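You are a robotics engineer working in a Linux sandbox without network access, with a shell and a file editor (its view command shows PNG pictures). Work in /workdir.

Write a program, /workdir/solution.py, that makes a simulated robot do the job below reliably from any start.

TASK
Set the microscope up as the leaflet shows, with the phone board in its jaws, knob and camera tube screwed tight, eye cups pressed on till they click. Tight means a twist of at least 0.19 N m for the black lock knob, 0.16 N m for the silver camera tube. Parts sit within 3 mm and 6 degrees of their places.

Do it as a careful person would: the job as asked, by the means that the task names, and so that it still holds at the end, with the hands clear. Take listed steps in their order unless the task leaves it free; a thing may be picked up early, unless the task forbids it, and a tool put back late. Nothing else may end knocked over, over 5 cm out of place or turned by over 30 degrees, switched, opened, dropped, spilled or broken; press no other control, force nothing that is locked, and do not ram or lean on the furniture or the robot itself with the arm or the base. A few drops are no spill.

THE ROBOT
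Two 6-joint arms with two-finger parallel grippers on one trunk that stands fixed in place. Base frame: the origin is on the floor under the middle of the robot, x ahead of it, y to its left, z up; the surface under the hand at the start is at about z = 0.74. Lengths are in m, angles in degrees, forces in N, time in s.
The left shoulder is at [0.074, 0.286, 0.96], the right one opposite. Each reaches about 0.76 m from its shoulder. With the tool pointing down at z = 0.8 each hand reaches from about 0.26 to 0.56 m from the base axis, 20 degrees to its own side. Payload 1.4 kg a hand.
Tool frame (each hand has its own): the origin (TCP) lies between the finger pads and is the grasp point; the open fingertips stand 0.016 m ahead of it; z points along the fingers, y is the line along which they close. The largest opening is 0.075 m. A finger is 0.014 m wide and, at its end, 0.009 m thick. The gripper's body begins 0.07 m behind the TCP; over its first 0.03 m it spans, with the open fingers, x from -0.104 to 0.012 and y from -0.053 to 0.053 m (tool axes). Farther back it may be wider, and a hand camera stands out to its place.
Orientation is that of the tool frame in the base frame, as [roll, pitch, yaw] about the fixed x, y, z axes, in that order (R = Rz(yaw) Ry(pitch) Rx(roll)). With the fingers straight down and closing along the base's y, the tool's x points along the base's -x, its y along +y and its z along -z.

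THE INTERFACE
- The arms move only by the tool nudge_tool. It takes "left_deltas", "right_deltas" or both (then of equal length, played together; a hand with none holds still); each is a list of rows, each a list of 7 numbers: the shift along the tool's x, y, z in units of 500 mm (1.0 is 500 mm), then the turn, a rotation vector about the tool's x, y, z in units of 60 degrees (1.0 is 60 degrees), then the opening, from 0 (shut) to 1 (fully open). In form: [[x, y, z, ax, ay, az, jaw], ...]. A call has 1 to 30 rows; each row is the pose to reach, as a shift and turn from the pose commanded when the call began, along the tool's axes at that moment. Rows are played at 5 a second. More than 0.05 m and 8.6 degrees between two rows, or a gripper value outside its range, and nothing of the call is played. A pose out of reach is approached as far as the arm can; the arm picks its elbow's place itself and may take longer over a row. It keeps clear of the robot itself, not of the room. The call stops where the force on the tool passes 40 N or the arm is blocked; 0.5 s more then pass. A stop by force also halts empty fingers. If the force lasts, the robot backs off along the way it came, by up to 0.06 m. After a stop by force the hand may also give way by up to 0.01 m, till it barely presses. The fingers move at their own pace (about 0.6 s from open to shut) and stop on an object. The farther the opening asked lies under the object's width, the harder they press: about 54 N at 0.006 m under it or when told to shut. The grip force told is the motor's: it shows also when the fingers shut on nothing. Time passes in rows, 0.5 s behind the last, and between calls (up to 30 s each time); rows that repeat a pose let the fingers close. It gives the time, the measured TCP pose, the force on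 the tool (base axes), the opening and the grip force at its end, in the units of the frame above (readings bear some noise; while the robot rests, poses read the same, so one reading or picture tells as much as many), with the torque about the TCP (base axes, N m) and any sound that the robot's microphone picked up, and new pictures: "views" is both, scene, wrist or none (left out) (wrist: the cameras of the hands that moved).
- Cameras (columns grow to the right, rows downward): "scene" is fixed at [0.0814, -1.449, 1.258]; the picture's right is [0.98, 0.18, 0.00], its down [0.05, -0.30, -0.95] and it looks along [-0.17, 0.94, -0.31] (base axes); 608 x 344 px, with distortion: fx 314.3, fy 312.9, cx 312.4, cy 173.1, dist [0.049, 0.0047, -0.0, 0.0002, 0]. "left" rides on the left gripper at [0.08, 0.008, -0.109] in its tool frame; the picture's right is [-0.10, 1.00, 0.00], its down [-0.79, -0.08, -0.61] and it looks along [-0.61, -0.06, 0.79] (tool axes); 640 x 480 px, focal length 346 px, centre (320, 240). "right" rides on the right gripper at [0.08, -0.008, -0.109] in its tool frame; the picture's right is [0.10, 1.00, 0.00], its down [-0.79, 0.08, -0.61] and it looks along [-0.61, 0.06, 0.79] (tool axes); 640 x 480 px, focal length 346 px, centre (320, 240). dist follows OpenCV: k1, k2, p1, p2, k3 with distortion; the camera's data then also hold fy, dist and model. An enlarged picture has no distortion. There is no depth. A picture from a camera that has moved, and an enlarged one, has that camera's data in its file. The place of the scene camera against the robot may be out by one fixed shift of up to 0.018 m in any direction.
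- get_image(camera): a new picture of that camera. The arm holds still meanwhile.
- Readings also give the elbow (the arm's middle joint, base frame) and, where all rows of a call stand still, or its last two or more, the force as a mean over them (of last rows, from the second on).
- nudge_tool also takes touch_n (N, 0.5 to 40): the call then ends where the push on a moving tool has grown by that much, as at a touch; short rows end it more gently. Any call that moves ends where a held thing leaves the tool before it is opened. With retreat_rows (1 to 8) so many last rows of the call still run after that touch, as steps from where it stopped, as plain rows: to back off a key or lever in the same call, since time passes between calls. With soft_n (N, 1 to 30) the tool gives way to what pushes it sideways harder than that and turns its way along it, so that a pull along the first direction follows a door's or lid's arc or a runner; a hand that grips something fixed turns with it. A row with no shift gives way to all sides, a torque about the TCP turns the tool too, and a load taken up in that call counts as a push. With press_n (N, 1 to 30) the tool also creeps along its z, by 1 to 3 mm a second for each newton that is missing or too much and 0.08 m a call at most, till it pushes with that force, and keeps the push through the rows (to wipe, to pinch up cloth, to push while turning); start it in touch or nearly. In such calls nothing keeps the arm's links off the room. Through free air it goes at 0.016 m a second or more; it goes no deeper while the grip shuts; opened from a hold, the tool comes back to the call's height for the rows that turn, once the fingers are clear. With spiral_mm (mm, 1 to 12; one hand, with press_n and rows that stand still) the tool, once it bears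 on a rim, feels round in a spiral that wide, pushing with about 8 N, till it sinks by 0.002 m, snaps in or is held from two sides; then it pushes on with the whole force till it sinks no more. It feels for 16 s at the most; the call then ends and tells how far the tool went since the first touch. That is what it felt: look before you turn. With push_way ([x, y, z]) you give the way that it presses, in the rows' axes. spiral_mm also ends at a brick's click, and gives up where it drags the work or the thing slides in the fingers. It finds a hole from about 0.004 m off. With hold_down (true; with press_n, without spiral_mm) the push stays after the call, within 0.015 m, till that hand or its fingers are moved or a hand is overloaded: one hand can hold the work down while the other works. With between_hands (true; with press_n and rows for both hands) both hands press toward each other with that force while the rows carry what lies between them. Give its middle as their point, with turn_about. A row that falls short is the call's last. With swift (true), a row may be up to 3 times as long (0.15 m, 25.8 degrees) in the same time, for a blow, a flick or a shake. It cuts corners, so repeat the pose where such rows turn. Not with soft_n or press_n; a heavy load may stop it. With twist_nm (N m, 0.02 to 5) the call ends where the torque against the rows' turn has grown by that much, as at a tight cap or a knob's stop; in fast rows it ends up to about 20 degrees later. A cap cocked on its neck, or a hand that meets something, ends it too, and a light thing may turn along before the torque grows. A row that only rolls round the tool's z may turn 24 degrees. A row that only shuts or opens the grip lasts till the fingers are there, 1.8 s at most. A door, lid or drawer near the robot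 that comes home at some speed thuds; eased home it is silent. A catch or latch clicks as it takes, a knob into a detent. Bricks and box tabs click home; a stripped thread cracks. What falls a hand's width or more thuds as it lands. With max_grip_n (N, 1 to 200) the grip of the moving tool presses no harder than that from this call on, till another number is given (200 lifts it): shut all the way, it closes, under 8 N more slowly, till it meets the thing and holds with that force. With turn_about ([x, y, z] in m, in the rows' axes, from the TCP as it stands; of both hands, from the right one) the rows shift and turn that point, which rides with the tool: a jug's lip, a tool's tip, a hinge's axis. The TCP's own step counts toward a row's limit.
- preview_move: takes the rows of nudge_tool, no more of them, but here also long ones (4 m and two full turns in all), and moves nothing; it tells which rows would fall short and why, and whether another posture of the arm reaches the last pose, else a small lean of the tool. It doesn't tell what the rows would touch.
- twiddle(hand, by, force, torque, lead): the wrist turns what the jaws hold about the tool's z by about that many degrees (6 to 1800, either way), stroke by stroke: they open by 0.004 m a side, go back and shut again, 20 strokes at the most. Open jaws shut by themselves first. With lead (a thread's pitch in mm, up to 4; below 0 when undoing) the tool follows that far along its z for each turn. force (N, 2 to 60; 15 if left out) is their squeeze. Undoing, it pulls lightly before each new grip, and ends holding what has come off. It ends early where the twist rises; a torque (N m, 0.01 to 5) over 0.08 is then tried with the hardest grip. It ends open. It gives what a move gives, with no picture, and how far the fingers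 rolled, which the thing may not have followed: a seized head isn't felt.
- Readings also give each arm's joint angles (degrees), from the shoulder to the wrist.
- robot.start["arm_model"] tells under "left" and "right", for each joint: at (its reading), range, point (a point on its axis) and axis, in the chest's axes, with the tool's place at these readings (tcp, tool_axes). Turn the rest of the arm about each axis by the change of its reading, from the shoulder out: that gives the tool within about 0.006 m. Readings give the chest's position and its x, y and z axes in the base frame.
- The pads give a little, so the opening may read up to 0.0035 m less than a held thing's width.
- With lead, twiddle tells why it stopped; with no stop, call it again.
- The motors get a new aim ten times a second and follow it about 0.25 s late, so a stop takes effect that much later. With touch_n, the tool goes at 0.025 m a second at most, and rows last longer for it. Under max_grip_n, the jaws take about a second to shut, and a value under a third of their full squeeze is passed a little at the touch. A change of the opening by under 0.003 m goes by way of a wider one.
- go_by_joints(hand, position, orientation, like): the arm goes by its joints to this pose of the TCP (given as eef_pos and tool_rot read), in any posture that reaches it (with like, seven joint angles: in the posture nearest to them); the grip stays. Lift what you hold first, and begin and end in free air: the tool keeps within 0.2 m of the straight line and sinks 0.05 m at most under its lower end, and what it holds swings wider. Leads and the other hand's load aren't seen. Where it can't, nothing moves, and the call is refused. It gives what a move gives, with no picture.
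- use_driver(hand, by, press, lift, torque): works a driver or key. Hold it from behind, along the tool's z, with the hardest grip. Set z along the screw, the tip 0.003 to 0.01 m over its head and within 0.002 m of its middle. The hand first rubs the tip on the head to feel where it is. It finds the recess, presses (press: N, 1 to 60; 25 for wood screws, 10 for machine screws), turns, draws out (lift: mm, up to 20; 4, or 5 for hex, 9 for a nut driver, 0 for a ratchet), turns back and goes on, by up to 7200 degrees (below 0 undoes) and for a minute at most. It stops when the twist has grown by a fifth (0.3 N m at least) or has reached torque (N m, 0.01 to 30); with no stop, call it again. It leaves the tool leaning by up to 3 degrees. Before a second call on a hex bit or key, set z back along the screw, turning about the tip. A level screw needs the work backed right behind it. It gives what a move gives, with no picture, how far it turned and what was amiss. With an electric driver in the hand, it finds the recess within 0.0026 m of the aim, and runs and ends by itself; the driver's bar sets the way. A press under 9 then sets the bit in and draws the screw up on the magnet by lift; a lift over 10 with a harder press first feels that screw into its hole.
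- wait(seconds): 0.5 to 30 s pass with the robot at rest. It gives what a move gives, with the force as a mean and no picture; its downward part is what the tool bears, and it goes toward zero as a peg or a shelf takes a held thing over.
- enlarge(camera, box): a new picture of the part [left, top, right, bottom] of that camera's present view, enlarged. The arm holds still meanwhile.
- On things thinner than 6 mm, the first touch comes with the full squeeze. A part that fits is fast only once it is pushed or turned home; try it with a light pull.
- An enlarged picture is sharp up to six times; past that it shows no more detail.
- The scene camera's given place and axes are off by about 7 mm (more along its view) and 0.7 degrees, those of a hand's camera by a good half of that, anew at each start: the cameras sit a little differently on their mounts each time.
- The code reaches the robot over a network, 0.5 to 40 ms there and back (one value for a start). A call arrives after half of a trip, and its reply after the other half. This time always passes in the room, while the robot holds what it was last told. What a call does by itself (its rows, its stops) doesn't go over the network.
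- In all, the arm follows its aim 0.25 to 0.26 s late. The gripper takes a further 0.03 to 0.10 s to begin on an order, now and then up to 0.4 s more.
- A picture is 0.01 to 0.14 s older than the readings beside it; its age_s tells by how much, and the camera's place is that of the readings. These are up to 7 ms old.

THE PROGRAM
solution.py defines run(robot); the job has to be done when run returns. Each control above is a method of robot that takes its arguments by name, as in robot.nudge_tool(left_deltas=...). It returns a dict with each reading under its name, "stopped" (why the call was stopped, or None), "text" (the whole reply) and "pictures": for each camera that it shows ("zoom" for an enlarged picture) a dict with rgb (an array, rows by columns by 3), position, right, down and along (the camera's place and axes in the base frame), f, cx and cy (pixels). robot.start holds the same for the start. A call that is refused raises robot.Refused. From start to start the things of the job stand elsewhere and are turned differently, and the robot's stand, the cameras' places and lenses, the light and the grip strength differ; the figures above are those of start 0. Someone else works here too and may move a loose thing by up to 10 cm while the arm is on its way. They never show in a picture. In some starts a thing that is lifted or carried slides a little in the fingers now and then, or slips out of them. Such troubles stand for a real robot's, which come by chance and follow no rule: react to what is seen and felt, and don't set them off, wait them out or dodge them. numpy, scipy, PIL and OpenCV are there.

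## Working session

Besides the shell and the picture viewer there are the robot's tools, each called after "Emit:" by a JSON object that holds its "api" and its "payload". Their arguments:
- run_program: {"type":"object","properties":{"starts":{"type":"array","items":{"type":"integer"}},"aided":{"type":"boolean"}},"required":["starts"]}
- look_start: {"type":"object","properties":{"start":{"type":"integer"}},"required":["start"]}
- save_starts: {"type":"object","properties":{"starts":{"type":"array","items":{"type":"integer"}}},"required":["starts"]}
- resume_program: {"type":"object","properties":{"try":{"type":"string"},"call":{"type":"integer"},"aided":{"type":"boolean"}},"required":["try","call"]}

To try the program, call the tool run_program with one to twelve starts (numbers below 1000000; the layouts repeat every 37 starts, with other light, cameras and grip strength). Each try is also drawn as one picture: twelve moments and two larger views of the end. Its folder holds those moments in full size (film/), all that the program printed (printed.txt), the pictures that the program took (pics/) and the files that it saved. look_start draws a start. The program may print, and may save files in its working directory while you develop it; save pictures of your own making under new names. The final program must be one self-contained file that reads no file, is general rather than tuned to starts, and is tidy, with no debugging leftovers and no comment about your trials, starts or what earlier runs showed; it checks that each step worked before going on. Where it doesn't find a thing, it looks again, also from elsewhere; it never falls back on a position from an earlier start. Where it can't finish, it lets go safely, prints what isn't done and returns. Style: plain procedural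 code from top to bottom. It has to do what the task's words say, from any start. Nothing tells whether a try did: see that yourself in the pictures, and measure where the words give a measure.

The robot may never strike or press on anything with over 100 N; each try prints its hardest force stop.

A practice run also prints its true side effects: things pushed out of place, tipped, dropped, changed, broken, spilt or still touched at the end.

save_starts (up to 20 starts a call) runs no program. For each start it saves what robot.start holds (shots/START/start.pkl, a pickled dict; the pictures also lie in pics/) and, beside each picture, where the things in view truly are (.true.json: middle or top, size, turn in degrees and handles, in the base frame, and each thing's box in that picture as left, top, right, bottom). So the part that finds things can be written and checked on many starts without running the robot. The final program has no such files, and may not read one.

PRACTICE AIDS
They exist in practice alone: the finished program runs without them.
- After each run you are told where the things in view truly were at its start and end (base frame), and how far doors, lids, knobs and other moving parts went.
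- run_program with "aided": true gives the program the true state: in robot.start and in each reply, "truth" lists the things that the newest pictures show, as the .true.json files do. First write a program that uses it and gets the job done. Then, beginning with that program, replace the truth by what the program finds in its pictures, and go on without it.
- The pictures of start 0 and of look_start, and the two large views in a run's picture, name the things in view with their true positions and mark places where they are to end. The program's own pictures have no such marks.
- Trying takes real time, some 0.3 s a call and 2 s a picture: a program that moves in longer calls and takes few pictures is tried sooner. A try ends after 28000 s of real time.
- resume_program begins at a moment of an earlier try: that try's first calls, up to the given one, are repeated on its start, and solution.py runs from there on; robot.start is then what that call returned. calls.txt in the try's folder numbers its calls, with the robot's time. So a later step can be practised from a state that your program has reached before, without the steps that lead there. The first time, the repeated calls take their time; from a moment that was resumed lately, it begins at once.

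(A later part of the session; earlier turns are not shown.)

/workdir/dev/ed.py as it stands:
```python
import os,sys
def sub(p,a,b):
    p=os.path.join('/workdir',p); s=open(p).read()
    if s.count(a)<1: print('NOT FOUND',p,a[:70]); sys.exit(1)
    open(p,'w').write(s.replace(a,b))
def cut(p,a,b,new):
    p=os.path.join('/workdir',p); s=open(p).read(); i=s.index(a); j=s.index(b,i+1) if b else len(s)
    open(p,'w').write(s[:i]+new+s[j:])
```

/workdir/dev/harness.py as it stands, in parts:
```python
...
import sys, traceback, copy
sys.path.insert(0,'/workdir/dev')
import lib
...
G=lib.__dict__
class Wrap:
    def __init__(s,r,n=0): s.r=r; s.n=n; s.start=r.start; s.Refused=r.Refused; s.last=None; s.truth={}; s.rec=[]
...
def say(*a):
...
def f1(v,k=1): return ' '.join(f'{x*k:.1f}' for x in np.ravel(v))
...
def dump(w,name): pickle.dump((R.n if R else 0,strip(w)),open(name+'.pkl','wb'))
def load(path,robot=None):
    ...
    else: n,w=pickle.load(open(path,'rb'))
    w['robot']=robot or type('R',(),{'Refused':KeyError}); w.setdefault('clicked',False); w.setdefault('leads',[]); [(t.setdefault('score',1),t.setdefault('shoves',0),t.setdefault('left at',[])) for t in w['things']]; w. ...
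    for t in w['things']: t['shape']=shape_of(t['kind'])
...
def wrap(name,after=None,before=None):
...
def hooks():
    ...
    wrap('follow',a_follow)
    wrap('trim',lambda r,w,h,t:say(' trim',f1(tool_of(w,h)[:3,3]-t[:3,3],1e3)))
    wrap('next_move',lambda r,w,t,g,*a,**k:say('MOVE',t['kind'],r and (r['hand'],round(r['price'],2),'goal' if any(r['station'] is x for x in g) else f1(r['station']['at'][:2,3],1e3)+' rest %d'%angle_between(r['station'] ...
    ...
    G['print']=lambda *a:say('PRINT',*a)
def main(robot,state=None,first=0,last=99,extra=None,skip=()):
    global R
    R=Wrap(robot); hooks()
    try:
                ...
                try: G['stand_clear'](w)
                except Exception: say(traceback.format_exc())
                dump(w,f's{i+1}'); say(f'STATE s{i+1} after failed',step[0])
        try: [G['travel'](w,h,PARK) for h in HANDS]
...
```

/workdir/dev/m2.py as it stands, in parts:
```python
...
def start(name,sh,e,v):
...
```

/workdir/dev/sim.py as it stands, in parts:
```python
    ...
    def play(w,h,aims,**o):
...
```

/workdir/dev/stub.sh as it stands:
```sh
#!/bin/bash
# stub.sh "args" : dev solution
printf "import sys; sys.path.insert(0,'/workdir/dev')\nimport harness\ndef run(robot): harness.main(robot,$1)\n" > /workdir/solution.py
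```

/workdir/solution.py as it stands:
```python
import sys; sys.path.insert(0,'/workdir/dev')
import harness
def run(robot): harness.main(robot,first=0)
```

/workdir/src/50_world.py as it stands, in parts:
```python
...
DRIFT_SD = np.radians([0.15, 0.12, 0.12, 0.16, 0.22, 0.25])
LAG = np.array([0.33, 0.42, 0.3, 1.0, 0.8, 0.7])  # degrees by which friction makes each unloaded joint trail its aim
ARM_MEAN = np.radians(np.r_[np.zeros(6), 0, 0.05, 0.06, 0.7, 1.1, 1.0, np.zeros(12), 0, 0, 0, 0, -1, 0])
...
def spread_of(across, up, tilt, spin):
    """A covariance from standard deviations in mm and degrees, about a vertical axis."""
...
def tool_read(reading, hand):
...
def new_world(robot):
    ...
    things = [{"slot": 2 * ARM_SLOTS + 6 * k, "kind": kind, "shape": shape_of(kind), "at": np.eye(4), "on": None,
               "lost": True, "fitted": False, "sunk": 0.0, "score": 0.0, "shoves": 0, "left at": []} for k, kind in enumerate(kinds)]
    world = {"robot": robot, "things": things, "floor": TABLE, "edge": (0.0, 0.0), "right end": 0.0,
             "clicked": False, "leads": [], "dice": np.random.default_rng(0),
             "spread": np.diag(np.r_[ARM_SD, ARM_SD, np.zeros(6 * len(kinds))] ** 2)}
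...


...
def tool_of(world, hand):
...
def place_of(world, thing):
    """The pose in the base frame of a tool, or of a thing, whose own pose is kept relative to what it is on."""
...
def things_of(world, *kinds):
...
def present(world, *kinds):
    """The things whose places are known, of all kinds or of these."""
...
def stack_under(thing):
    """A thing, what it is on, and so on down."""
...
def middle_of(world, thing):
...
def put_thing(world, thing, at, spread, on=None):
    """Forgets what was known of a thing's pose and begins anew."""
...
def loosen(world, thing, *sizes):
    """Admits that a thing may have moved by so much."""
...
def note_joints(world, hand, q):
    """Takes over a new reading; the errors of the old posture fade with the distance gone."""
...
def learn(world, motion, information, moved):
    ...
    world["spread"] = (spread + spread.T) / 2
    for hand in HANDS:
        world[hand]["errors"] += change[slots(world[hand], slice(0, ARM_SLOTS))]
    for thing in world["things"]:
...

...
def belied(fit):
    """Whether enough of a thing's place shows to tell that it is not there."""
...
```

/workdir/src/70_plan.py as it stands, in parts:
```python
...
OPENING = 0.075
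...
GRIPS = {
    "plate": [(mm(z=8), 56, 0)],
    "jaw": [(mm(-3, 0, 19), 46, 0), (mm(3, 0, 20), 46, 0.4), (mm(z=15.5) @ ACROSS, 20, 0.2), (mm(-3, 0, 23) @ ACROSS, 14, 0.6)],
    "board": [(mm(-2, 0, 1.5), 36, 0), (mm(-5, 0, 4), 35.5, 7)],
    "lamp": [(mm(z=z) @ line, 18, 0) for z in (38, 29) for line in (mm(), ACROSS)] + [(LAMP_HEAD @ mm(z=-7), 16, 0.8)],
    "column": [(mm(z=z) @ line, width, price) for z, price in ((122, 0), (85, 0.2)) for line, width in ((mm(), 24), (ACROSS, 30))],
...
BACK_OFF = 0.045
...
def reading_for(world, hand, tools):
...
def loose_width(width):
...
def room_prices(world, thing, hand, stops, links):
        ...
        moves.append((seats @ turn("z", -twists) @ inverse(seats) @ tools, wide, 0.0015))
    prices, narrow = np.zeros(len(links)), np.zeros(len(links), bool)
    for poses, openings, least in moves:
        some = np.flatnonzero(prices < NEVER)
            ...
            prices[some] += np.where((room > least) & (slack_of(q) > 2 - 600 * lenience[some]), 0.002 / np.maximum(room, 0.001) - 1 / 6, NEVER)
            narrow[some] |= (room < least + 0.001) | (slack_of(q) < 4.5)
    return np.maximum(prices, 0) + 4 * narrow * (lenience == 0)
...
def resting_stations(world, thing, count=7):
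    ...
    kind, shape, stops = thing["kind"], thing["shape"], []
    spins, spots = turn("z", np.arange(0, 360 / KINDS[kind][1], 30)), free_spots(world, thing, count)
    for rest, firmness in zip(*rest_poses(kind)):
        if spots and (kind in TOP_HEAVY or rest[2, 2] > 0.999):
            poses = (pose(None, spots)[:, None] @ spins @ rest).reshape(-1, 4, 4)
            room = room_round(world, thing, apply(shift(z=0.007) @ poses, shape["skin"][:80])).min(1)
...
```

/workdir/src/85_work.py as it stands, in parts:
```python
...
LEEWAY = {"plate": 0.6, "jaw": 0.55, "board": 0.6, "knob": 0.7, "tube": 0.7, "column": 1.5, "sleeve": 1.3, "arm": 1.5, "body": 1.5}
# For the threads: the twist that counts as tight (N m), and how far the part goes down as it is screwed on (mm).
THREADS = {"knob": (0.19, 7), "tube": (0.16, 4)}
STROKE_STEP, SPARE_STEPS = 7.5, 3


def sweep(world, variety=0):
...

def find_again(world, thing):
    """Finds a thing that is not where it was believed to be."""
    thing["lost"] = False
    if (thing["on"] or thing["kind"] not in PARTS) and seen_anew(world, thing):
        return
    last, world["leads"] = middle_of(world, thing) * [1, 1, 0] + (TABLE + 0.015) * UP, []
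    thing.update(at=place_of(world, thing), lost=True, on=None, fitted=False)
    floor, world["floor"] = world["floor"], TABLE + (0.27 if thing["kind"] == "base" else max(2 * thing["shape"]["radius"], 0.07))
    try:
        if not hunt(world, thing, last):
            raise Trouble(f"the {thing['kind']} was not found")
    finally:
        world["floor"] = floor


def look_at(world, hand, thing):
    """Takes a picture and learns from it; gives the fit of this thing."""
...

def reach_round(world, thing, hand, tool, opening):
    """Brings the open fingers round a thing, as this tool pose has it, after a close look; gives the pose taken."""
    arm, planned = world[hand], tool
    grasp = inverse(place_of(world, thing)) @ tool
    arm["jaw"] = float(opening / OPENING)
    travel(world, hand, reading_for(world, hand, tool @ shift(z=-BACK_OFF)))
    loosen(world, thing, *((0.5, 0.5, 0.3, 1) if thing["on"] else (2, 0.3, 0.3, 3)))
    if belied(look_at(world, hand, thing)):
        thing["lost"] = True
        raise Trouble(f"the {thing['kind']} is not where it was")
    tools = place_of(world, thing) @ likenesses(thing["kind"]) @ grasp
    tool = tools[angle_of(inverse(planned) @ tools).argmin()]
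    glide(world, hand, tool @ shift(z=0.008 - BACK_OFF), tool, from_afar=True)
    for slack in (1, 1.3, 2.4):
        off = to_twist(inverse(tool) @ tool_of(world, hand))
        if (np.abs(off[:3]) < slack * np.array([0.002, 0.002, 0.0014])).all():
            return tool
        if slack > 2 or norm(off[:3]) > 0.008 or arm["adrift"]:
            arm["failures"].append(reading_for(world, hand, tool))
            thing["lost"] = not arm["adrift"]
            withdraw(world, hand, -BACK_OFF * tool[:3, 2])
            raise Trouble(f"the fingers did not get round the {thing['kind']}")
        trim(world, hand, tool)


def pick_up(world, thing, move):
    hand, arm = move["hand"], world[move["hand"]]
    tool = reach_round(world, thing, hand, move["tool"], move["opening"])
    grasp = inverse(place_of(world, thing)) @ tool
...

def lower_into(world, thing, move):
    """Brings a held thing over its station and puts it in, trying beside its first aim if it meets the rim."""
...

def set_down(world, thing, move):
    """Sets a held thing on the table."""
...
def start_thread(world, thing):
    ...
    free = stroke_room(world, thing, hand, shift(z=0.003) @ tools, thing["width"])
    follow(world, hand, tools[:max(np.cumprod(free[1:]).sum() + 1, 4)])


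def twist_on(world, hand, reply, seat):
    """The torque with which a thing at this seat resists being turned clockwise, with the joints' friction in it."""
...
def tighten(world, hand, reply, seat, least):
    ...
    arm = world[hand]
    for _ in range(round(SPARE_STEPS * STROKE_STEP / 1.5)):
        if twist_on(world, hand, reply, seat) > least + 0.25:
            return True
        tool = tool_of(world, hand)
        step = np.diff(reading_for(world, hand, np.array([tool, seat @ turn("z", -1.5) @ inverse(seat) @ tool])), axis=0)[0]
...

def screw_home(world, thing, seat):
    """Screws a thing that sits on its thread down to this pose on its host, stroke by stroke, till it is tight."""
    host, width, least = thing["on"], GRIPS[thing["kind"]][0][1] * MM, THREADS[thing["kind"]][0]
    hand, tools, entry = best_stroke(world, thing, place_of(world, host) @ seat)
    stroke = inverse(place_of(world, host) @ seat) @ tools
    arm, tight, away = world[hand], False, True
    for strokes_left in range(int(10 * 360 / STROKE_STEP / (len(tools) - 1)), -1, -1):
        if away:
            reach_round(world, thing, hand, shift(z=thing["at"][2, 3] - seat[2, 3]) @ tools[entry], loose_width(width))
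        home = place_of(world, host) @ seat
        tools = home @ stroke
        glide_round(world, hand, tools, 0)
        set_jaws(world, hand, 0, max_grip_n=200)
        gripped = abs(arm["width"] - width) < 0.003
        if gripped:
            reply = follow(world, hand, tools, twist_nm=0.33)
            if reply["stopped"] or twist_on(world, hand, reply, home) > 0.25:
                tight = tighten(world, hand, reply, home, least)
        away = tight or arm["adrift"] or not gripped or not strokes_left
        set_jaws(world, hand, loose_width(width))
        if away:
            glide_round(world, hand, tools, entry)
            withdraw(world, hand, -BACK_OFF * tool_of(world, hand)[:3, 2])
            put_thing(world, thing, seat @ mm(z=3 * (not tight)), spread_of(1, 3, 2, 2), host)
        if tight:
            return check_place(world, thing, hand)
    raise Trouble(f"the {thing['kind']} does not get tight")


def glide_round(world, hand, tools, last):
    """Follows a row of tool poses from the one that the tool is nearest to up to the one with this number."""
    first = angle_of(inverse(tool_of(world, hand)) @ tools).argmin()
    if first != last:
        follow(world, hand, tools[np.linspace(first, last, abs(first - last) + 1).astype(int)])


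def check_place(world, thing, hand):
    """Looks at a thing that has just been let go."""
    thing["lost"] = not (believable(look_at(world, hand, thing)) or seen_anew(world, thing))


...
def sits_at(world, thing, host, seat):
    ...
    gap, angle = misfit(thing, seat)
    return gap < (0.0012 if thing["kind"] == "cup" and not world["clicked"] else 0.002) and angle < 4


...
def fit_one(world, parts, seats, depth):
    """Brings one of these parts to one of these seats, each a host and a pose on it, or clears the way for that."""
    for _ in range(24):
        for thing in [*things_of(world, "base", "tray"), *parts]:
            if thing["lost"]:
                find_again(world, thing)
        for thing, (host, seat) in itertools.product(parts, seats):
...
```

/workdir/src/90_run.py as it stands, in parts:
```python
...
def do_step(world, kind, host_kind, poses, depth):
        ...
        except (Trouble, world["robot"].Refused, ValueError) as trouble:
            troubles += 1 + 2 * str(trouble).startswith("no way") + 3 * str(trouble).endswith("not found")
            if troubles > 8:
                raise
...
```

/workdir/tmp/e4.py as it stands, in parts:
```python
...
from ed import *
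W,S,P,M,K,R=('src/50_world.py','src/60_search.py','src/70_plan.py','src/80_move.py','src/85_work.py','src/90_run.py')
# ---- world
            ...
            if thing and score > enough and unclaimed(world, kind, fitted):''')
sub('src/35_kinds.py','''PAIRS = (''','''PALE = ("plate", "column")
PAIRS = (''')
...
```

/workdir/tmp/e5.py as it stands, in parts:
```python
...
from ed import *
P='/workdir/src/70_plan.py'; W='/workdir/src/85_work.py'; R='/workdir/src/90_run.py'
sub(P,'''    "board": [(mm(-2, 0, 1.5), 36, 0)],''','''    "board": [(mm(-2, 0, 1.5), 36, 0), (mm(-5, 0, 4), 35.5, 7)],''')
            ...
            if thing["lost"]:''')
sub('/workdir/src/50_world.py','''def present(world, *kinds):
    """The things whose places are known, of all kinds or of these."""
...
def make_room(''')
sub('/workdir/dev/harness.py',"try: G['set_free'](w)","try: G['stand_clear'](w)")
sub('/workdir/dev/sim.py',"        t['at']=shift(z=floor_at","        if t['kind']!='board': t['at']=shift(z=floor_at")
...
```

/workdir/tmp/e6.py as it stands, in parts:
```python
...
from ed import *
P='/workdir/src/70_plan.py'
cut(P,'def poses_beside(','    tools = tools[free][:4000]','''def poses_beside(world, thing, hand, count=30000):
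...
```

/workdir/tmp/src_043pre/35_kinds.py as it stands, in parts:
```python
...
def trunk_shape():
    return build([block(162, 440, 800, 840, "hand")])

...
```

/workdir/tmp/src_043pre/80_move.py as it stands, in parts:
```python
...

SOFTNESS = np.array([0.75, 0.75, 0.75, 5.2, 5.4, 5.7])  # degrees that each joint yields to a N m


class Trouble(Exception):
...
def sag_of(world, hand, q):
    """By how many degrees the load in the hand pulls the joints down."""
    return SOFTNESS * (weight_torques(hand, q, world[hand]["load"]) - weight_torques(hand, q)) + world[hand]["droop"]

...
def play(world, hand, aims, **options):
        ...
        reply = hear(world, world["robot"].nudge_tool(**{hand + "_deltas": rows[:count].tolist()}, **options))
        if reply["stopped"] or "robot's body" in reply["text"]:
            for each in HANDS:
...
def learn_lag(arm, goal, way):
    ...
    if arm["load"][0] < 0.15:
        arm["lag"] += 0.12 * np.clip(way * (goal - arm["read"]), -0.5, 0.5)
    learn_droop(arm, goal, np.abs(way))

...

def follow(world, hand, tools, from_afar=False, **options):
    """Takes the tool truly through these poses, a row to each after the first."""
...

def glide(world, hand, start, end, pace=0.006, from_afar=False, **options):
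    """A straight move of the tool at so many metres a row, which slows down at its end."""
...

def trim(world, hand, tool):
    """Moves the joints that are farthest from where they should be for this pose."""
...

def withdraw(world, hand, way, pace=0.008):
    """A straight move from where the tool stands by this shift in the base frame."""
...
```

```bash
cd /workdir && rm -rf tmp/src_044pre && cp -r src tmp/src_044pre && cat > tmp/e1.py <<'E'
import sys; sys.path.insert(0,'/workdir/dev')
from ed import *
M,W,P,K,WO,RU='src/80_move.py','src/85_work.py','src/70_plan.py','src/35_kinds.py','src/50_world.py','src/90_run.py'
sub(K,'block(162, 440, 800, 840, "hand")','block(172, 450, 800, 852, "hand")')
sub(WO,'LAG = np.array([0.33, 0.42, 0.3, 1.0, 0.8, 0.7])','LAG = np.array([0.38, 0.5, 0.4, 0.9, 0.8, 0.62])')
sub(WO,'"shoves": 0, "left at": []} for k, kind in enumerate(kinds)]','"shoves": 0, "left at": [], "confirmed": False}\n              for k, kind in enumerate(kinds)]')
sub(WO,'"clicked": False, "leads"','"clicked": False, "clock": 0.0, "leads"')
sub(M,'''yields to a N m
''','''yields to a N m
SAG = np.array([0, 0.14, 0.14, 0, 0, 0])  # degrees that the empty arm hangs below its aim
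''')
sub(M,'''    for hand in HANDS:
        note_joints(world, hand, joints_for(hand, tool_read(reply, hand)))''','''    world["clock"] = reply["clock"]
    for hand in HANDS:
        note_joints(world, hand, joints_for(hand, tool_read(reply, hand)))''')
sub(M,'''    """By how many degrees the load in the hand pulls the joints down."""
    return SOFTNESS''','''    """By how many degrees the arm's weight and the load in the hand pull the joints down."""
    return SAG + SOFTNESS''')
sub(M,'''"robot's body" in reply["text"]''','''"out of reach" in reply["text"]''')
sub(M,'''        arm["lag"] += 0.12 * np.clip(way * (goal - arm["read"]), -0.5, 0.5)
''','''        arm["lag"] = np.clip(arm["lag"] + 0.1 * np.clip(way * (goal - arm["read"]), -0.5, 0.5), LAG - 0.2, LAG + 0.3)
''')
cut(M,'def follow(','def glide(','''def follow(world, hand, tools, from_afar=False, torques=0, **options):
    """Takes the tool truly through these poses, a row to each after the first; the joints may bear torques meanwhile."""
    arm, q = world[hand], leaning_readings(world, hand, tools)
    ways = np.sign(np.diff(q, axis=0)) * (np.ptp(q, axis=0) > 0.12)
    sag, lag = sag_of(world, hand, q[-1]) - SOFTNESS * torques, lag_of(world, hand, q[-1])
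    lead = [q[0] + ways[0] * lag - sag]
    if from_afar:
        ways = np.where(ways == 0, 1, ways)
        lead = run_up(lag, q[0] + ways[0] * lag - sag, ways[0])
    lead = list(rows_between(hand, arm["aim"], lead[0], 0.02, 5)) + lead[1:]
    reply = play(world, hand, lead + list(q[1:] + ways * lag - sag), **options)
    if from_afar and not arm["load"][0] and not arm["adrift"]:
        learn_lag(arm, q[-1], ways[-1])
    return reply


''')
cut(M,'def trim(','def withdraw(','''def trim(world, hand, tool, jolts):
    """Moves the joints that are off for this pose, with jolts of so many degrees; gives larger jolts for those that stick."""
    arm, before = world[hand], world[hand]["read"]
    off = reading_for(world, hand, tool) - before
    way = np.sign(off) * (np.abs(off) > 0.2)
    aim = before + way * (np.abs(off) + lag_of(world, hand, before)) - sag_of(world, hand, before)
    play(world, hand, [aim - 0.6 * off] + [aim + way * jolts] * 2 * bool(np.any(jolts)) + [aim])
    return (jolts + 0.35) * (way != 0) * (np.abs(arm["read"] - before) < 0.3 * np.abs(off))


def torques_for(hand, q, point, force):
    """The joints' torques with which the hand puts a force (N) on a point."""
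    return np.r_[force, np.cross(point, force)] @ joint_motions(hand, q)[0]


def press(world, hand, touching, point, force):
    """From this posture, in which the tool or its load touches something, presses on a point with a force (N)."""
    torques = torques_for(hand, touching, point, force)
    aim = touching + SOFTNESS * torques + np.clip(torques / 0.3, -1, 1) * lag_of(world, hand, touching)
    play(world, hand, np.linspace(world[hand]["aim"], aim - sag_of(world, hand, touching), 4)[1:])


''')
# finding again
sub(W,'''    floor, world["floor"] = world["floor"], TABLE + (0.27''','''    before = middle_of(world, thing)
    floor, world["floor"] = world["floor"], TABLE + (0.27''')
sub(W,'''        world["floor"] = floor
''','''        world["floor"] = floor
    thing["confirmed"] = norm(middle_of(world, thing) - before) < 0.008
''')
cut(W,'def reach_round(','def pick_up(','''def reach_round(world, thing, hand, tool, opening):
    """Brings the open fingers round a thing, as this tool pose has it, after a close look; gives the pose taken.

    If that look fails on a thing that was just found unmoved, it is the look that is at fault."""
    arm, planned = world[hand], tool
    grasp = inverse(place_of(world, thing)) @ tool
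    arm["jaw"] = float(opening / OPENING)
    travel(world, hand, reading_for(world, hand, tool @ shift(z=-BACK_OFF)))
    loosen(world, thing, *((0.5, 0.5, 0.3, 1) if thing["on"] else (2, 0.3, 0.3, 3)))
    thing.update(lost=belied(look_at(world, hand, thing)) and not thing["confirmed"], confirmed=False)
    if thing["lost"]:
        raise Trouble(f"the {thing['kind']} is not where it was")
    tools = place_of(world, thing) @ likenesses(thing["kind"]) @ grasp
    tool, jolts = tools[angle_of(inverse(planned) @ tools).argmin()], 0
    glide(world, hand, tool @ shift(z=0.008 - BACK_OFF), tool, from_afar=True)
    for slack in (1, 1.3, 1.7, 2.1, 2.5):
        off = to_twist(inverse(tool) @ tool_of(world, hand))
        if (np.abs(off[:3]) < slack * np.array([0.002, 0.002, 0.0014])).all():
            return tool
        if slack == 2.5 or norm(off[:3]) > 0.014 / slack or arm["adrift"]:
            break
        jolts = trim(world, hand, tool, jolts)
    arm["failures"].append(reading_for(world, hand, tool))
    withdraw(world, hand, -BACK_OFF * tool[:3, 2])
    raise Trouble(f"the fingers did not get round the {thing['kind']}")


''')
cut(W,'def lower_into(','def set_down(','''def work_in(world, thing, tool, seat):
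    """Presses a held thing lightly on the rim that it has met at this tool pose, and works it round till it may sink in."""
    hand, phases = thing["on"], np.linspace(0, 1, 25)
    foot = apply(tool @ thing["at"], foot_of(thing).mean(0))
    at, radii = pose(seat[:3, :3], foot), 7 * np.minimum(3 * np.minimum(phases, 1 - phases), 1)
    angles = 5 * np.pi * phases + world["dice"].uniform(0, 2 * np.pi)
    stirs = mm(radii * np.cos(angles), radii * np.sin(angles), 0 * radii) @ turn("z", 0.25 * radii * np.sin(1.6 * angles))
    follow(world, hand, at @ stirs @ inverse(at) @ tool, torques=torques_for(hand, world[hand]["read"], foot, -3.5 * seat[:3, 2]))


def lower_into(world, thing, move):
    """Brings a held thing over its station and puts it in, trying beside its first aim if it meets the rim."""
    hand, stop = move["hand"], move["station"]
    arm, host, depth, way = world[hand], stop["host"], stop["travel"], stop["way"]
    seat_on_host = inverse(place_of(world, host)) @ move["tool"] @ thing["at"]
    aside = move["tool"][:3, 1]
    onward = np.cross(aside, way)

    def seat():
        return place_of(world, host) @ seat_on_host

    def tool_at(height):
        return pose(None, offset) @ seat() @ shift(z=height) @ inverse(thing["at"])

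    def over():
        return reading_for(world, hand, tool_at(depth + 0.002)) - [0, 1.7, 0, 0, 0, 0]

    def height():
        return height_over(world, thing, seat())

    offset, entered = np.zeros(3), max(depth - 0.006, 0.3 * depth, 0.0022)
    travel(world, hand, over())
    world["clicked"] = False
    for attempt, (x, y) in enumerate(((0, 0), (1.2, 0), (-1.2, 0), (0, 1.1), (0, -1.1), (2.4, 0), (-2.4, 0))):
        offset = (x * onward + y * aside + world["dice"].normal(0, 0.7 * min(thing["misses"], 2), 3)) * MM
        offset -= (offset @ way) * way
        if attempt in (0, 1, 3, 5):
            stack = stack_under(host)
            loosen(world, stack[-1], 0.3, 0.01, 0.01, 0.2)
            if not check_grip(world, thing, *stack):
                stack[-1]["lost"] = True
                raise Trouble(f"the {stack[-1]['kind']} is not where it was")
        shoulder, _ = line_up(world, hand, tool_at(depth), apply(thing["at"], foot_of(thing)), way, LEEWAY.get(thing["kind"], 1) * MM)
        aim = arm["read"] - sag_of(world, hand, arm["read"])
        steps = np.arange(arm["read"][1], shoulder + 0.5, 0.4)[1:] - arm["read"][1]
        play(world, hand, [aim + np.eye(6)[1] * (lag_of(world, hand, arm["read"])[1] + step) for step in [0, *steps]])
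        glide(world, hand, tool_at(depth - 0.002), tool_at(max(depth - 0.013, -0.006)), 0.003)
        if thing["kind"] == "cup":
            touching = arm["read"]
            for newtons in (7, 11, 16, 22) if height() < 0.005 else ():
                press(world, hand, touching, place_of(world, thing)[:3, 3], -way * newtons)
                if world["clicked"] or newtons == 22:
                    press(world, hand, touching, place_of(world, thing)[:3, 3], -way * 3)
                    break
            if world["clicked"] or height() < 0:
                return True
        else:
            if attempt and height() > entered and thing["kind"] in STURDY and host["kind"] != "tray":
                work_in(world, thing, tool_at(min(height(), depth)), seat())
            if height() < entered:
                if depth > 0.007:
                    glide(world, hand, tool_at(height() - 0.002), tool_at(-0.006), 0.005)
                if height() < np.clip(0.45 * depth, 0.0022, 0.008):
                    return True
        still_held(world, thing)
        follow(world, hand, np.array([tool_of(world, hand), *map(tool_at, np.arange(min(height(), depth), depth + 0.004, 0.005) + 0.005),
                                      frames_at(world, hand, over()[None] - [0, 0.3, 0, 0, 0, 0])[6, 0]]))
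    arm["failures"].append(arm["read"])
    thing["misses"] += 1
    stack_under(host)[-1]["lost"] = True
    return False


''')
sub(WO,'"shoves": 0, "left at"','"shoves": 0, "misses": 0, "left at"')
sub(W,'''# For the threads''','''# Parts that may be worked round on the rim of their place.
STURDY = ("jaw", "lamp", "column", "sleeve", "arm", "camera", "eyepiece")
# For the threads''')
cut(W,'''    follow(world, hand, tools[:max(np.cumprod''','def twist_on(','''    exits = stroke_room(world, thing, hand, shift(z=0.003) @ tools @ shift(z=-BACK_OFF), loose_width(thing["width"]))
    follow(world, hand, tools[:max([3, *np.flatnonzero(np.cumprod([True, *free[1:]]) * exits)]) + 1])


''')
sub(W,'''    for _ in range(round(SPARE_STEPS * STROKE_STEP / 1.5)):
        if twist_on(world, hand, reply, seat) > least + 0.25:
            return True
''','''    for steps in range(round(SPARE_STEPS * STROKE_STEP / 1.5)):
        twist = twist_on(world, hand, reply, seat)
        if twist > least + 0.25 or (steps > 6 and twist < 0.2):
            return twist > least + 0.25
''')
cut(W,'def screw_home(','def check_place(','''def screw_home(world, thing, seat):
    """Screws a thing that sits on its thread down to this pose on its host, stroke by stroke, till it is tight.

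    Each stroke begins a little before the fingers shut, lest the joints' friction be taken for the thread's."""
    host, width, least = thing["on"], GRIPS[thing["kind"]][0][1] * MM, THREADS[thing["kind"]][0]
    hand, tools, entry = best_stroke(world, thing, place_of(world, host) @ seat)
    stroke = inverse(place_of(world, host) @ seat) @ tools
    arm, tight, away, limit = world[hand], False, True, 0.33
    for strokes_left in range(int(11 * 360 / STROKE_STEP / (len(tools) - 1)), -1, -1):
        if away:
            reach_round(world, thing, hand, shift(z=thing["at"][2, 3] - seat[2, 3]) @ tools[entry], loose_width(width))
        home = place_of(world, host) @ seat
        tools, begun = home @ stroke, home @ turn("z", -3) @ stroke[0]
        follow(world, hand, np.array([*way_round(world, hand, tools, 0), begun]))
        set_jaws(world, hand, 0, max_grip_n=200)
        gripped = abs(arm["width"] - width) < 0.003
        if gripped:
            reply = follow(world, hand, np.array([begun, *tools[1:]]), twist_nm=limit)
            if reply["stopped"] or twist_on(world, hand, reply, home) > 0.25:
                tight = tighten(world, hand, reply, home, least)
                limit = min(limit + 0.1 * bool(reply["stopped"]), 0.63)
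        away = tight or arm["adrift"] or not gripped or not strokes_left
        set_jaws(world, hand, loose_width(width))
        if away:
            if len(way := way_round(world, hand, tools, entry)) > 1:
                follow(world, hand, way)
            withdraw(world, hand, -BACK_OFF * tool_of(world, hand)[:3, 2])
            put_thing(world, thing, seat @ mm(z=3 * (not tight)), spread_of(1, 3, 2, 2), host)
        if tight:
            return check_place(world, thing, hand)
    raise Trouble(f"the {thing['kind']} does not get tight")


def way_round(world, hand, tools, last):
    """Those of a row of tool poses from the one that the tool is nearest to up to the one with this number."""
    first = angle_of(inverse(tool_of(world, hand)) @ tools).argmin()
    return tools[np.linspace(first, last, abs(first - last) + 1).astype(int)]


''')
sub(W,'''    return gap < (0.0012 if thing["kind"] == "cup" and not world["clicked"] else 0.002) and angle < 4
''','''    if thing["kind"] in STURDY:
        return gap < 0.003 and angle < 5
    return gap < (0.0012 if thing["kind"] == "cup" and not world["clicked"] else 0.0022) and angle < 4
''')
sub(W,'''    for _ in range(24):
        for thing in [*things_of(world, "base", "tray"), *parts]:''','''    for _ in range(24):
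        if world["clock"] > TIME_ALLOWED:
            break
        for thing in [*things_of(world, "base", "tray"), *parts]:''')
sub(W,'STROKE_STEP, SPARE_STEPS = 7.5, 3\n','STROKE_STEP, SPARE_STEPS = 7.5, 3\nTIME_ALLOWED = 5400\n')
sub(RU,'if troubles > 8:','if troubles > 13 or world["clock"] > TIME_ALLOWED:')
sub(RU,'troubles += 1 + 2 * str(trouble).startswith("no way") + 3 * str(trouble).endswith("not found")','troubles += 1 + 3 * str(trouble).startswith("no way") + 5 * str(trouble).endswith("not found")')
# planning
sub(P,'''    spins, spots = turn("z", np.arange(0, 360 / KINDS[kind][1], 30)), free_spots(world, thing, count)
    for rest, firmness in zip(*rest_poses(kind)):
        if spots and (kind in TOP_HEAVY or rest[2, 2] > 0.999):
''','''    spots, lay = free_spots(world, thing, count), thing["taken"]["station"]["at"] if thing["on"] in HANDS else place_of(world, thing)
    for rest, firmness in zip(*rest_poses(kind)):
        if spots and (kind in TOP_HEAVY or rest[2, 2] > 0.999 or (lay[2, 2] < 0.8 and abs(rest[2, 2] - lay[2, 2]) < 0.3)):
            spins = turn("z", np.arange(0, 360 / (KINDS[kind][1] if abs(rest[2, 2]) > 0.999 else 1), 30))
''')
sub(P,'''            narrow[some] |=''','''            prices[some] += 4 * np.clip(1 - trunk_room(hand, q, openings[some]) / 0.012, 0, 1) * (poses is tools and openings is wide)
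            narrow[some] |=''')
H='dev/harness.py'
sub(H,"t.setdefault('left at',[]))","t.setdefault('left at',[]),t.setdefault('misses',0),t.setdefault('confirmed',False))")
sub(H,"w.setdefault('leads',[]);","w.setdefault('leads',[]); w.setdefault('clock',0.);")
sub(H,"wrap('trim',lambda r,w,h,t:say(' trim',f1(tool_of(w,h)[:3,3]-t[:3,3],1e3)))","wrap('trim',lambda r,w,h,t,j:say(' trim',f1(tool_of(w,h)[:3,3]-t[:3,3],1e3),'jolt',f1(np.max(j))))\n    wrap('work_in',None,lambda *a:say(' work_in'))")
sub(H,"            s.n+=1\n","            s.n+=1\n            if time.time()-T0>CAP[0]: raise Capped()\n")
sub(H,"class Wrap:","class Capped(BaseException): pass\nCAP=[1e9]\nclass Wrap:")
sub(H,"def main(robot,state=None,first=0,last=99,extra=None,skip=()):\n    global R\n","def main(robot,state=None,first=0,last=99,extra=None,skip=(),cap=4300):\n    global R\n    CAP[0]=cap\n")
sub(H,"    except Exception:\n        say(traceback.format_exc()); print(traceback","    except Capped: say('CAPPED'); print('CAPPED'); dump(w,'capped')\n    except Exception:\n        say(traceback.format_exc()); print(traceback")
E
python tmp/e1.py; sed -n 60,100p dev/sim.py; grep -n "def mm\|def turn\|def shift\|def pose" -A7 src/10_math.py | head -50; grep -a -h "SHORT" runs/04*/log.txt | head -1; python - <<'E'
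import pickle
s=pickle.load(open('/workdir/shots/0/start.pkl','rb')); print([k for k in s])
E
```

```text
        if keep and steps==range(99): dump(w,f'/workdir/tmp/{keep}_{i}')
        if i in steps:
            try: G['do_step'](w,*step)
            except Trouble as e: S['log'].append('FAILED'); dump(w,f'/workdir/tmp/{keep}_f{i}')
        for t in [t for t in w['things'] if t['kind']==step[0] and not t['fitted']]:
            host,seat=free_seats(w,*step[:3])[0]
            if step[0] in THREADS: seat=seat@mm(z=-THREADS[step[0]][1])
            put_thing(w,t,seat,spread_of(.1,.1,.1,.1),host); t['fitted']=True
            for h in HANDS: w[h].update(read=PARK,aim=PARK,load=NO_LOAD,jaw=1.,width=OPENING)
        extra=S['picks']-n-1-(step[0] in PAIRS); dt=time.time()-t0
        if i in steps and (extra or S['log'] or dt>8): out.append(f"{step[0]}{'+%d'%extra if extra>0 else ''}{' %.0fs'%dt if dt>8 else ''}{' '+str(list(dict.fromkeys(S['log']))) if S['log'] else ''}".replace("'",''))
    return out
if __name__=='__main__':
    a=sys.argv[1:]; v=a[0]=='-v'; a=a[v:]; steps=range(99)
    if a[0].startswith('-s'): steps=eval('['+a[0][2:]+']'); a=a[1:]
    S=install(int(os.environ.get('SEED',0)),v)
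    for run in a:
        w=load(f'/workdir/tmp/w{run}.pkl' if run.isdigit() else f'/workdir/runs/{run}/s0.pkl' if '.' not in run else run)[1]; t0=time.time(); S['rows']=S['calls']=0
        for h in HANDS: w[h]['aim']=w[h]['read']
        out=dry(w,S,steps,keep='dry'+run.split('start')[-1] if '.' not in run else None)
        print(run.split('start')[-1],f"{time.time()-t0:.0f}s rows {S['rows']} calls {S['calls']}:",'; '.join(out),flush=True)
34:def pose(rotation=None, place=(0, 0, 0)):
35-    place = np.asarray(place, float)
36-    m = np.zeros(np.broadcast_shapes(place.shape[:-1], np.shape(rotation)[:-2]) + (4, 4))
37-    m[..., :3, :3] = np.eye(3) if rotation is None else rotation
38-    m[..., :3, 3] = place
39-    m[..., 3, 3] = 1
40-    return m
41-
--
43:def shift(x=0.0, y=0.0, z=0.0):
44-    return pose(None, np.stack(np.broadcast_arrays(x, y, z), -1))
45-
46-
47:def mm(x=0.0, y=0.0, z=0.0):
48-    return shift(x * MM, y * MM, z * MM)
49-
50-
51-def crosser(v):
52-    return np.array([[0, -v[2], v[1]], [v[2], 0, -v[0]], [-v[1], v[0], 0]])
53-
54-
55:def turn(axis, degrees):
56-    k = crosser(np.eye(3)["xyz".index(axis)] if isinstance(axis, str) else unit(axis))
57-    a = np.radians(degrees)[..., None, None]
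58-    return pose(np.eye(3) + np.sin(a) * k + (1 - np.cos(a)) * (k @ k))
59-
60-
61-def inverse(m):
62-    back = np.swapaxes(m[..., :3, :3], -1, -2)
[2 3s] SHORT ar as the arm can: row 1 (row 1: the arm would meet the robot's body; short by 0.006 m and 1.0 degrees)
['stopped', 'text', 'clock', 'left_eef_pos', 'left_tool_rot', 'left_force', 'left_wrist_torque', 'left_width', 'left_gripper_force', 'left_joint angles', 'left_elbow', 'right_eef_pos', 'right_tool_rot', 'right_force', 'right_wrist_torque', 'right_width', 'right_gripper_force', 'right_joint angles', 'right_elbow', 'chest position', 'chest axes', 'pictures', 'arm_model']
```

```bash
cd /workdir && cat > tmp/e2.py <<'E'
import sys; sys.path.insert(0,'/workdir/dev')
from ed import *
M,W,P,K,WO,RU='src/80_move.py','src/85_work.py','src/70_plan.py','src/35_kinds.py','src/50_world.py','src/90_run.py'
sub(P,'''            prices[some] += 4 * np.clip(1 - trunk_room(hand, q, openings[some]) / 0.012, 0, 1) * (poses is tools and openings is wide)
''','')
sub(P,'''    prices, narrow = np.zeros(len(links)), np.zeros(len(links), bool)
''','''    prices = 4 * np.clip(1 - trunk_room(hand, reading_for(world, hand, tools), wide) / 0.012, 0, 1)
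    narrow = np.zeros(len(links), bool)
''')
cut(W,'def find_again(','def look_at(','''def find_again(world, thing):
    """Finds a thing that is not where it was believed to be."""
    thing["lost"], floor, last = False, world["floor"], middle_of(world, thing)
    if not ((thing["on"] or thing["kind"] not in PARTS) and seen_anew(world, thing)):
        thing.update(at=place_of(world, thing), lost=True, on=None, fitted=False)
        world.update(leads=[], floor=TABLE + (0.27 if thing["kind"] == "base" else max(2 * thing["shape"]["radius"], 0.07)))
        try:
            if not hunt(world, thing, np.r_[last[:2], TABLE + 0.015]):
                raise Trouble(f"the {thing['kind']} was not found")
        finally:
            world["floor"] = floor
    thing["confirmed"] = norm(middle_of(world, thing) - last) < 0.008


''')
sub(W,'''            if attempt and height() > entered and thing["kind"] in STURDY and host["kind"] != "tray":
                work_in(world, thing, tool_at(min(height(), depth)), seat())
            if height() < entered:
''','''            reached = height()
            if reached > entered and thing["kind"] in STURDY and host["kind"] != "tray":
                work_in(world, thing, tool_at(min(reached, depth)), seat())
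            if height() < max(entered, min(reached, depth) - 0.003):
''')
E
python tmp/e2.py; (time python dev/sim.py -s10 runs/043_start17/f10.pkl) 2>&1 | tail -5; (time python dev/sim.py 0 1 4 5) 2>&1 | tail -8
```

```text
17/f10.pkl 114s rows 0 calls 0: camera 114s [noshove camera 496.2 -236.8, no way was found to , FAILED]

real	1m55.324s
user	1m50.918s
sys	0m3.407s
Still running in the background as job /tmp/bash_jobs.1000/f431cc4e3106 (pid 4407).
```

```bash
cd /workdir; cat /tmp/bash_jobs.1000/f431cc4e3106/stdout | tail -12; cat /tmp/bash_jobs.1000/f431cc4e3106/rc 2>/dev/null; ps aux | grep sim.py | head -3; cat dev/why.py | head -40
```

```text
real	1m55.324s
user	1m50.918s
sys	0m3.407s
0 90s rows 3112 calls 276: jaw+1 17s; lamp+4 36s; column+1 9s
1 41s rows 1843 calls 169: plate [no way: unknown., FAILED]; jaw [no way: unknown., FAILED]; board [no way: unknown., FAILED]; lamp [no way: unknown., FAILED]; column+2 [ASIDE eyepiece]; knob [stroke 18 t37]; cup 10s
4 202s rows 3918 calls 316: jaw+3 96s; lamp+4 42s [ASIDE sleeve, ASIDE camera, skew 3.1]; body+1; cup+3 33s
5 159s rows 3349 calls 293: jaw+2 103s [SHOVE jaw 560.3 215.0, SHOVE jaw 560.9 252.7]; board+1; lamp+3 22s; column+1; arm [skew 16.1]

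real	8m12.649s
user	7m44.981s
sys	0m23.101s
0
agent     4441  0.0  0.0   4320  2656 ?        S    21:55   0:00 grep sim.py
"""why.py STATE STEP : why is there no move"""
import sys; sys.path.insert(0,'/workdir/dev')
from harness import *
from collections import Counter
def blockers(w,thing,hand,stops,L):
    outs=np.array([stops[k]['way']*(stops[k]['travel']+.02) for k in L['stop']]); c=Counter()
    wide=L['opening']
    bad={}
    for name,P,least in (('at',L['tool'],.0015),('out',pose(None,outs)@L['tool'],.005),('back',L['tool']@shift(z=-BACK_OFF),.005)):
        q=reading_for(w,hand,P); bad['lim']=bad.get('lim',False)|(slack_of(q)<2); bad['trunk']=bad.get('trunk',False)|(3*trunk_room(hand,q,wide)<least)
        C,r=arm_balls(frames_at(w,hand,q),wide); bad['table']=bad.get('table',False)|((C[...,2]-TABLE-r).min(1)<least)
        for t in present(w):
            if t is not thing: bad[t['kind']]=bad.get(t['kind'],False)|((solid_distance(t['shape'],apply(inverse(place_of(w,t)),C))-r).min(1)<least)
    return Counter('+'.join(k for k in bad if bad[k][i]) or 'ok' for i in range(len(L))).most_common(40)
def why(w,step):
    kind=step[0]; goals=seat_stations(w,kind,free_seats(w,*step[:3]),step[3]*MM)
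    for thing in [t for t in w['things'] if t['kind']==kind and not t['fitted']]:
        print(kind,f1(middle_of(w,thing),1e3),'tilt',f1(angle_between(place_of(w,thing)[:3,2],UP)),'yaw',f1(heading(place_of(w,thing))),'base',f1(present(w,'base')[0]['at'][:2,3],1e3),f1(heading(present(w,'base')[0]['at'])))
        g,wd,gp=grasps_of(kind); stops=[station(place_of(w,thing),travel=thing['sunk'])]+goals
        L=np.concatenate(links_at(w,thing,stops,0,g,wd)+[skewed_links(w,thing,g,wd)])
        for s in range(len(stops)):
            for h,hand in enumerate(HANDS):
                l=L[(L['stop']==s)&(L['hand']==h)]
                if len(l):
                    b=blockers(w,thing,hand,stops,l); b=sorted(b,key=lambda x:(x[0]!='ok',x[0].count('+'),-x[1]))[:6]
                    print('  stop',s,hand,len(l),' '.join(f'{k}:{v}' for k,v in b))
if __name__=='__main__':
    for a in sys.argv[1:]:
        s,i=a.split(':'); w=load(f'/workdir/tmp/dry{s}_{i}.pkl' if '/' not in s else s)[1]; why(w,STEPS[int(i.strip('f'))])
```

```bash
cd /workdir && timeout 200 python dev/why.py runs/043_start17/f10.pkl:10; grep -n "def camera_pieces" -A8 src/30_parts.py; python - <<'E'
import sys; sys.path.insert(0,'/workdir/dev')
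from harness import *
for k in('camera','eyepiece','cup','tube','knob','sleeve','column','body','arm'):
    r,f=rest_poses(k); print(k,[(round(float(angle_between(x[:3,2],UP))),round(float(y))) for x,y in zip(r,f)])
w=load('runs/043_start17/f10.pkl')[1]
for t in present(w):
    if not t['fitted']: print(t['kind'],f1(middle_of(w,t),1e3),f1(place_of(w,t)[:3,2]))
E
```

```text
camera 496.2 -236.8 765.0 tilt 179.1 yaw -41.1 base 403.1 -61.0 -89.8
  stop 0 right 4269 ok:2837 table:281 lamp:266 arm:109 lim:90 lamp+arm:120
  stop 1 left 551 ok:416 lim:108 body:18 lim+body:9
  stop 1 right 879 ok:604 lim:256 body:10 lim+body:9
91:def camera_pieces():
92-    return [drum(11.5, 0, 21, "silver", bevel=1.5), drum(21, 20, 56, "red", bevel=2.5), patch(14, 14, 56, "glass", sides=28)]
93-
94-
95-def eyepiece_pieces():
96-    barrel = [(0, 22), (15, 22), (15, 29.3), (15, 32.7), (15, 45.5), (12, 45.5), (12, 50.7), (10.7, 52), (0, 52)]
97-    return [drum(11.5, 0, 23, "silver", bevel=2), lathe(barrel, ["black"] * 2 + ["white"] + ["black"] * 4 + ["glass"])]
98-
99-
camera [(0, 16), (90, 6), (135, 4), (180, 0)]
eyepiece [(0, 19), (90, 6), (180, 24)]
cup [(0, 67), (90, 6), (180, 65)]
tube [(0, 45), (90, 6), (180, 44)]
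knob [(0, 65), (90, 6), (180, 65)]
sleeve [(0, 40), (90, 49), (90, 41), (180, 40)]
column [(0, 8), (90, 51), (90, 39), (180, 3)]
body [(0, 22), (60, 6), (70, 1), (70, 1), (76, 18), (81, 13), (81, 13), (111, 11), (135, 1), (135, 1), (150, 0), (150, 0), (155, 4)]
arm [(0, 56), (89, 2), (89, 2), (90, 19), (166, 35)]
base 403.2 -60.9 773.2 0.0 0.0 1.0
tray 414.7 215.6 750.3 -0.0 -0.0 1.0
leaflet 754.5 -39.7 874.8 0.0 0.0 1.0
carton 835.1 445.8 825.0 0.0 0.0 1.0
box 506.7 632.5 775.5 0.0 0.0 1.0
stand 331.0 -369.9 746.0 0.0 0.0 1.0
camera 496.2 -236.8 765.0 0.0 -0.0 -1.0
eyepiece 690.5 280.0 766.2 0.0 0.0 1.0
cup 408.3 389.1 747.6 -0.0 -0.0 1.0
eyepiece 580.0 261.6 766.2 0.0 0.0 1.0
cup 455.7 501.0 747.8 -0.0 -0.0 1.0
```

```bash
cd /workdir && python - <<'E'
import sys; sys.path.insert(0,'/workdir/dev')
from ed import *
sub('src/70_plan.py','(lay[2, 2] < 0.8 and abs(rest[2, 2] - lay[2, 2]) < 0.3)','(lay[2, 2] < 0.8 and firmness > 5)')
import pickle
print([t for k,t in pickle.load(open('runs/043_start17/truth.pkl','rb')).items() if 'camera' in k[0] and 'tube' not in k[0]])
E
grep -a -E "FOUND camera|guesses camera|PRINT" runs/043_start17/log.txt | tail -8 | cut -c1-150; (time timeout 400 python dev/sim.py -v -s10 runs/043_start17/f10.pkl) 2>&1 | tail -12
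```

```text
[{'name': 'red eyepiece camera', 'centre': [0.505, -0.232, 0.768], 'size': [0.042, 0.042, 0.056], 'yaw': 16.0, 'tilt': 180, 'foot_top_z': [0.74, 0.796]}]
[1610 4605s]  guesses camera 3 3 0.50*/178 0.49/178 0.30*/164 0.22*/158
[1610 4605s] FOUND camera 597.4 -226.2 766.8 tilt 178
[1622 4647s]  guesses camera 3 3 0.50*/179 0.49/179 0.33*/175 0.27*/161
[1622 4647s] FOUND camera 496.9 -251.9 766.2 tilt 179
[1633 4687s]  guesses camera 3 3 0.49*/179 0.49/179 0.24*/162 0.23*/161
[1633 4687s] FOUND camera 496.1 -237.4 766.7 tilt 179
[1633 4689s] PRINT Trying again: no way was found to bring the camera to its place.
[1633 4692s] PRINT Trying again: no way was found to bring the camera to its place.
 MOVE camera (right, 8.7, 495.8 -236.7, tilt, 30, rest, 179) 3.7s
 MOVE camera (right, 5.6, 348.3 255.4, tilt, 61, rest, 90) 2.3s
 MOVE camera (left, 1.2, 349.5 257.4, tilt, 16, rest, 90) 0.5s
 MOVE camera (left, 0.5, goal, tilt, 75, rest, 1) 0.3s
17/f10.pkl 12s rows 262 calls 21: camera+1 12s

real	0m13.361s
user	0m12.879s
sys	0m0.364s
```

```bash
cd /workdir && dev/stub.sh "first=0,cap=4500" && cat solution.py && df -h /workdir | tail -1
```

```text
import sys; sys.path.insert(0,'/workdir/dev')
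import harness
def run(robot): harness.main(robot,first=0,cap=4500)
/dev/vda        252G   11G   71G  13% /
```

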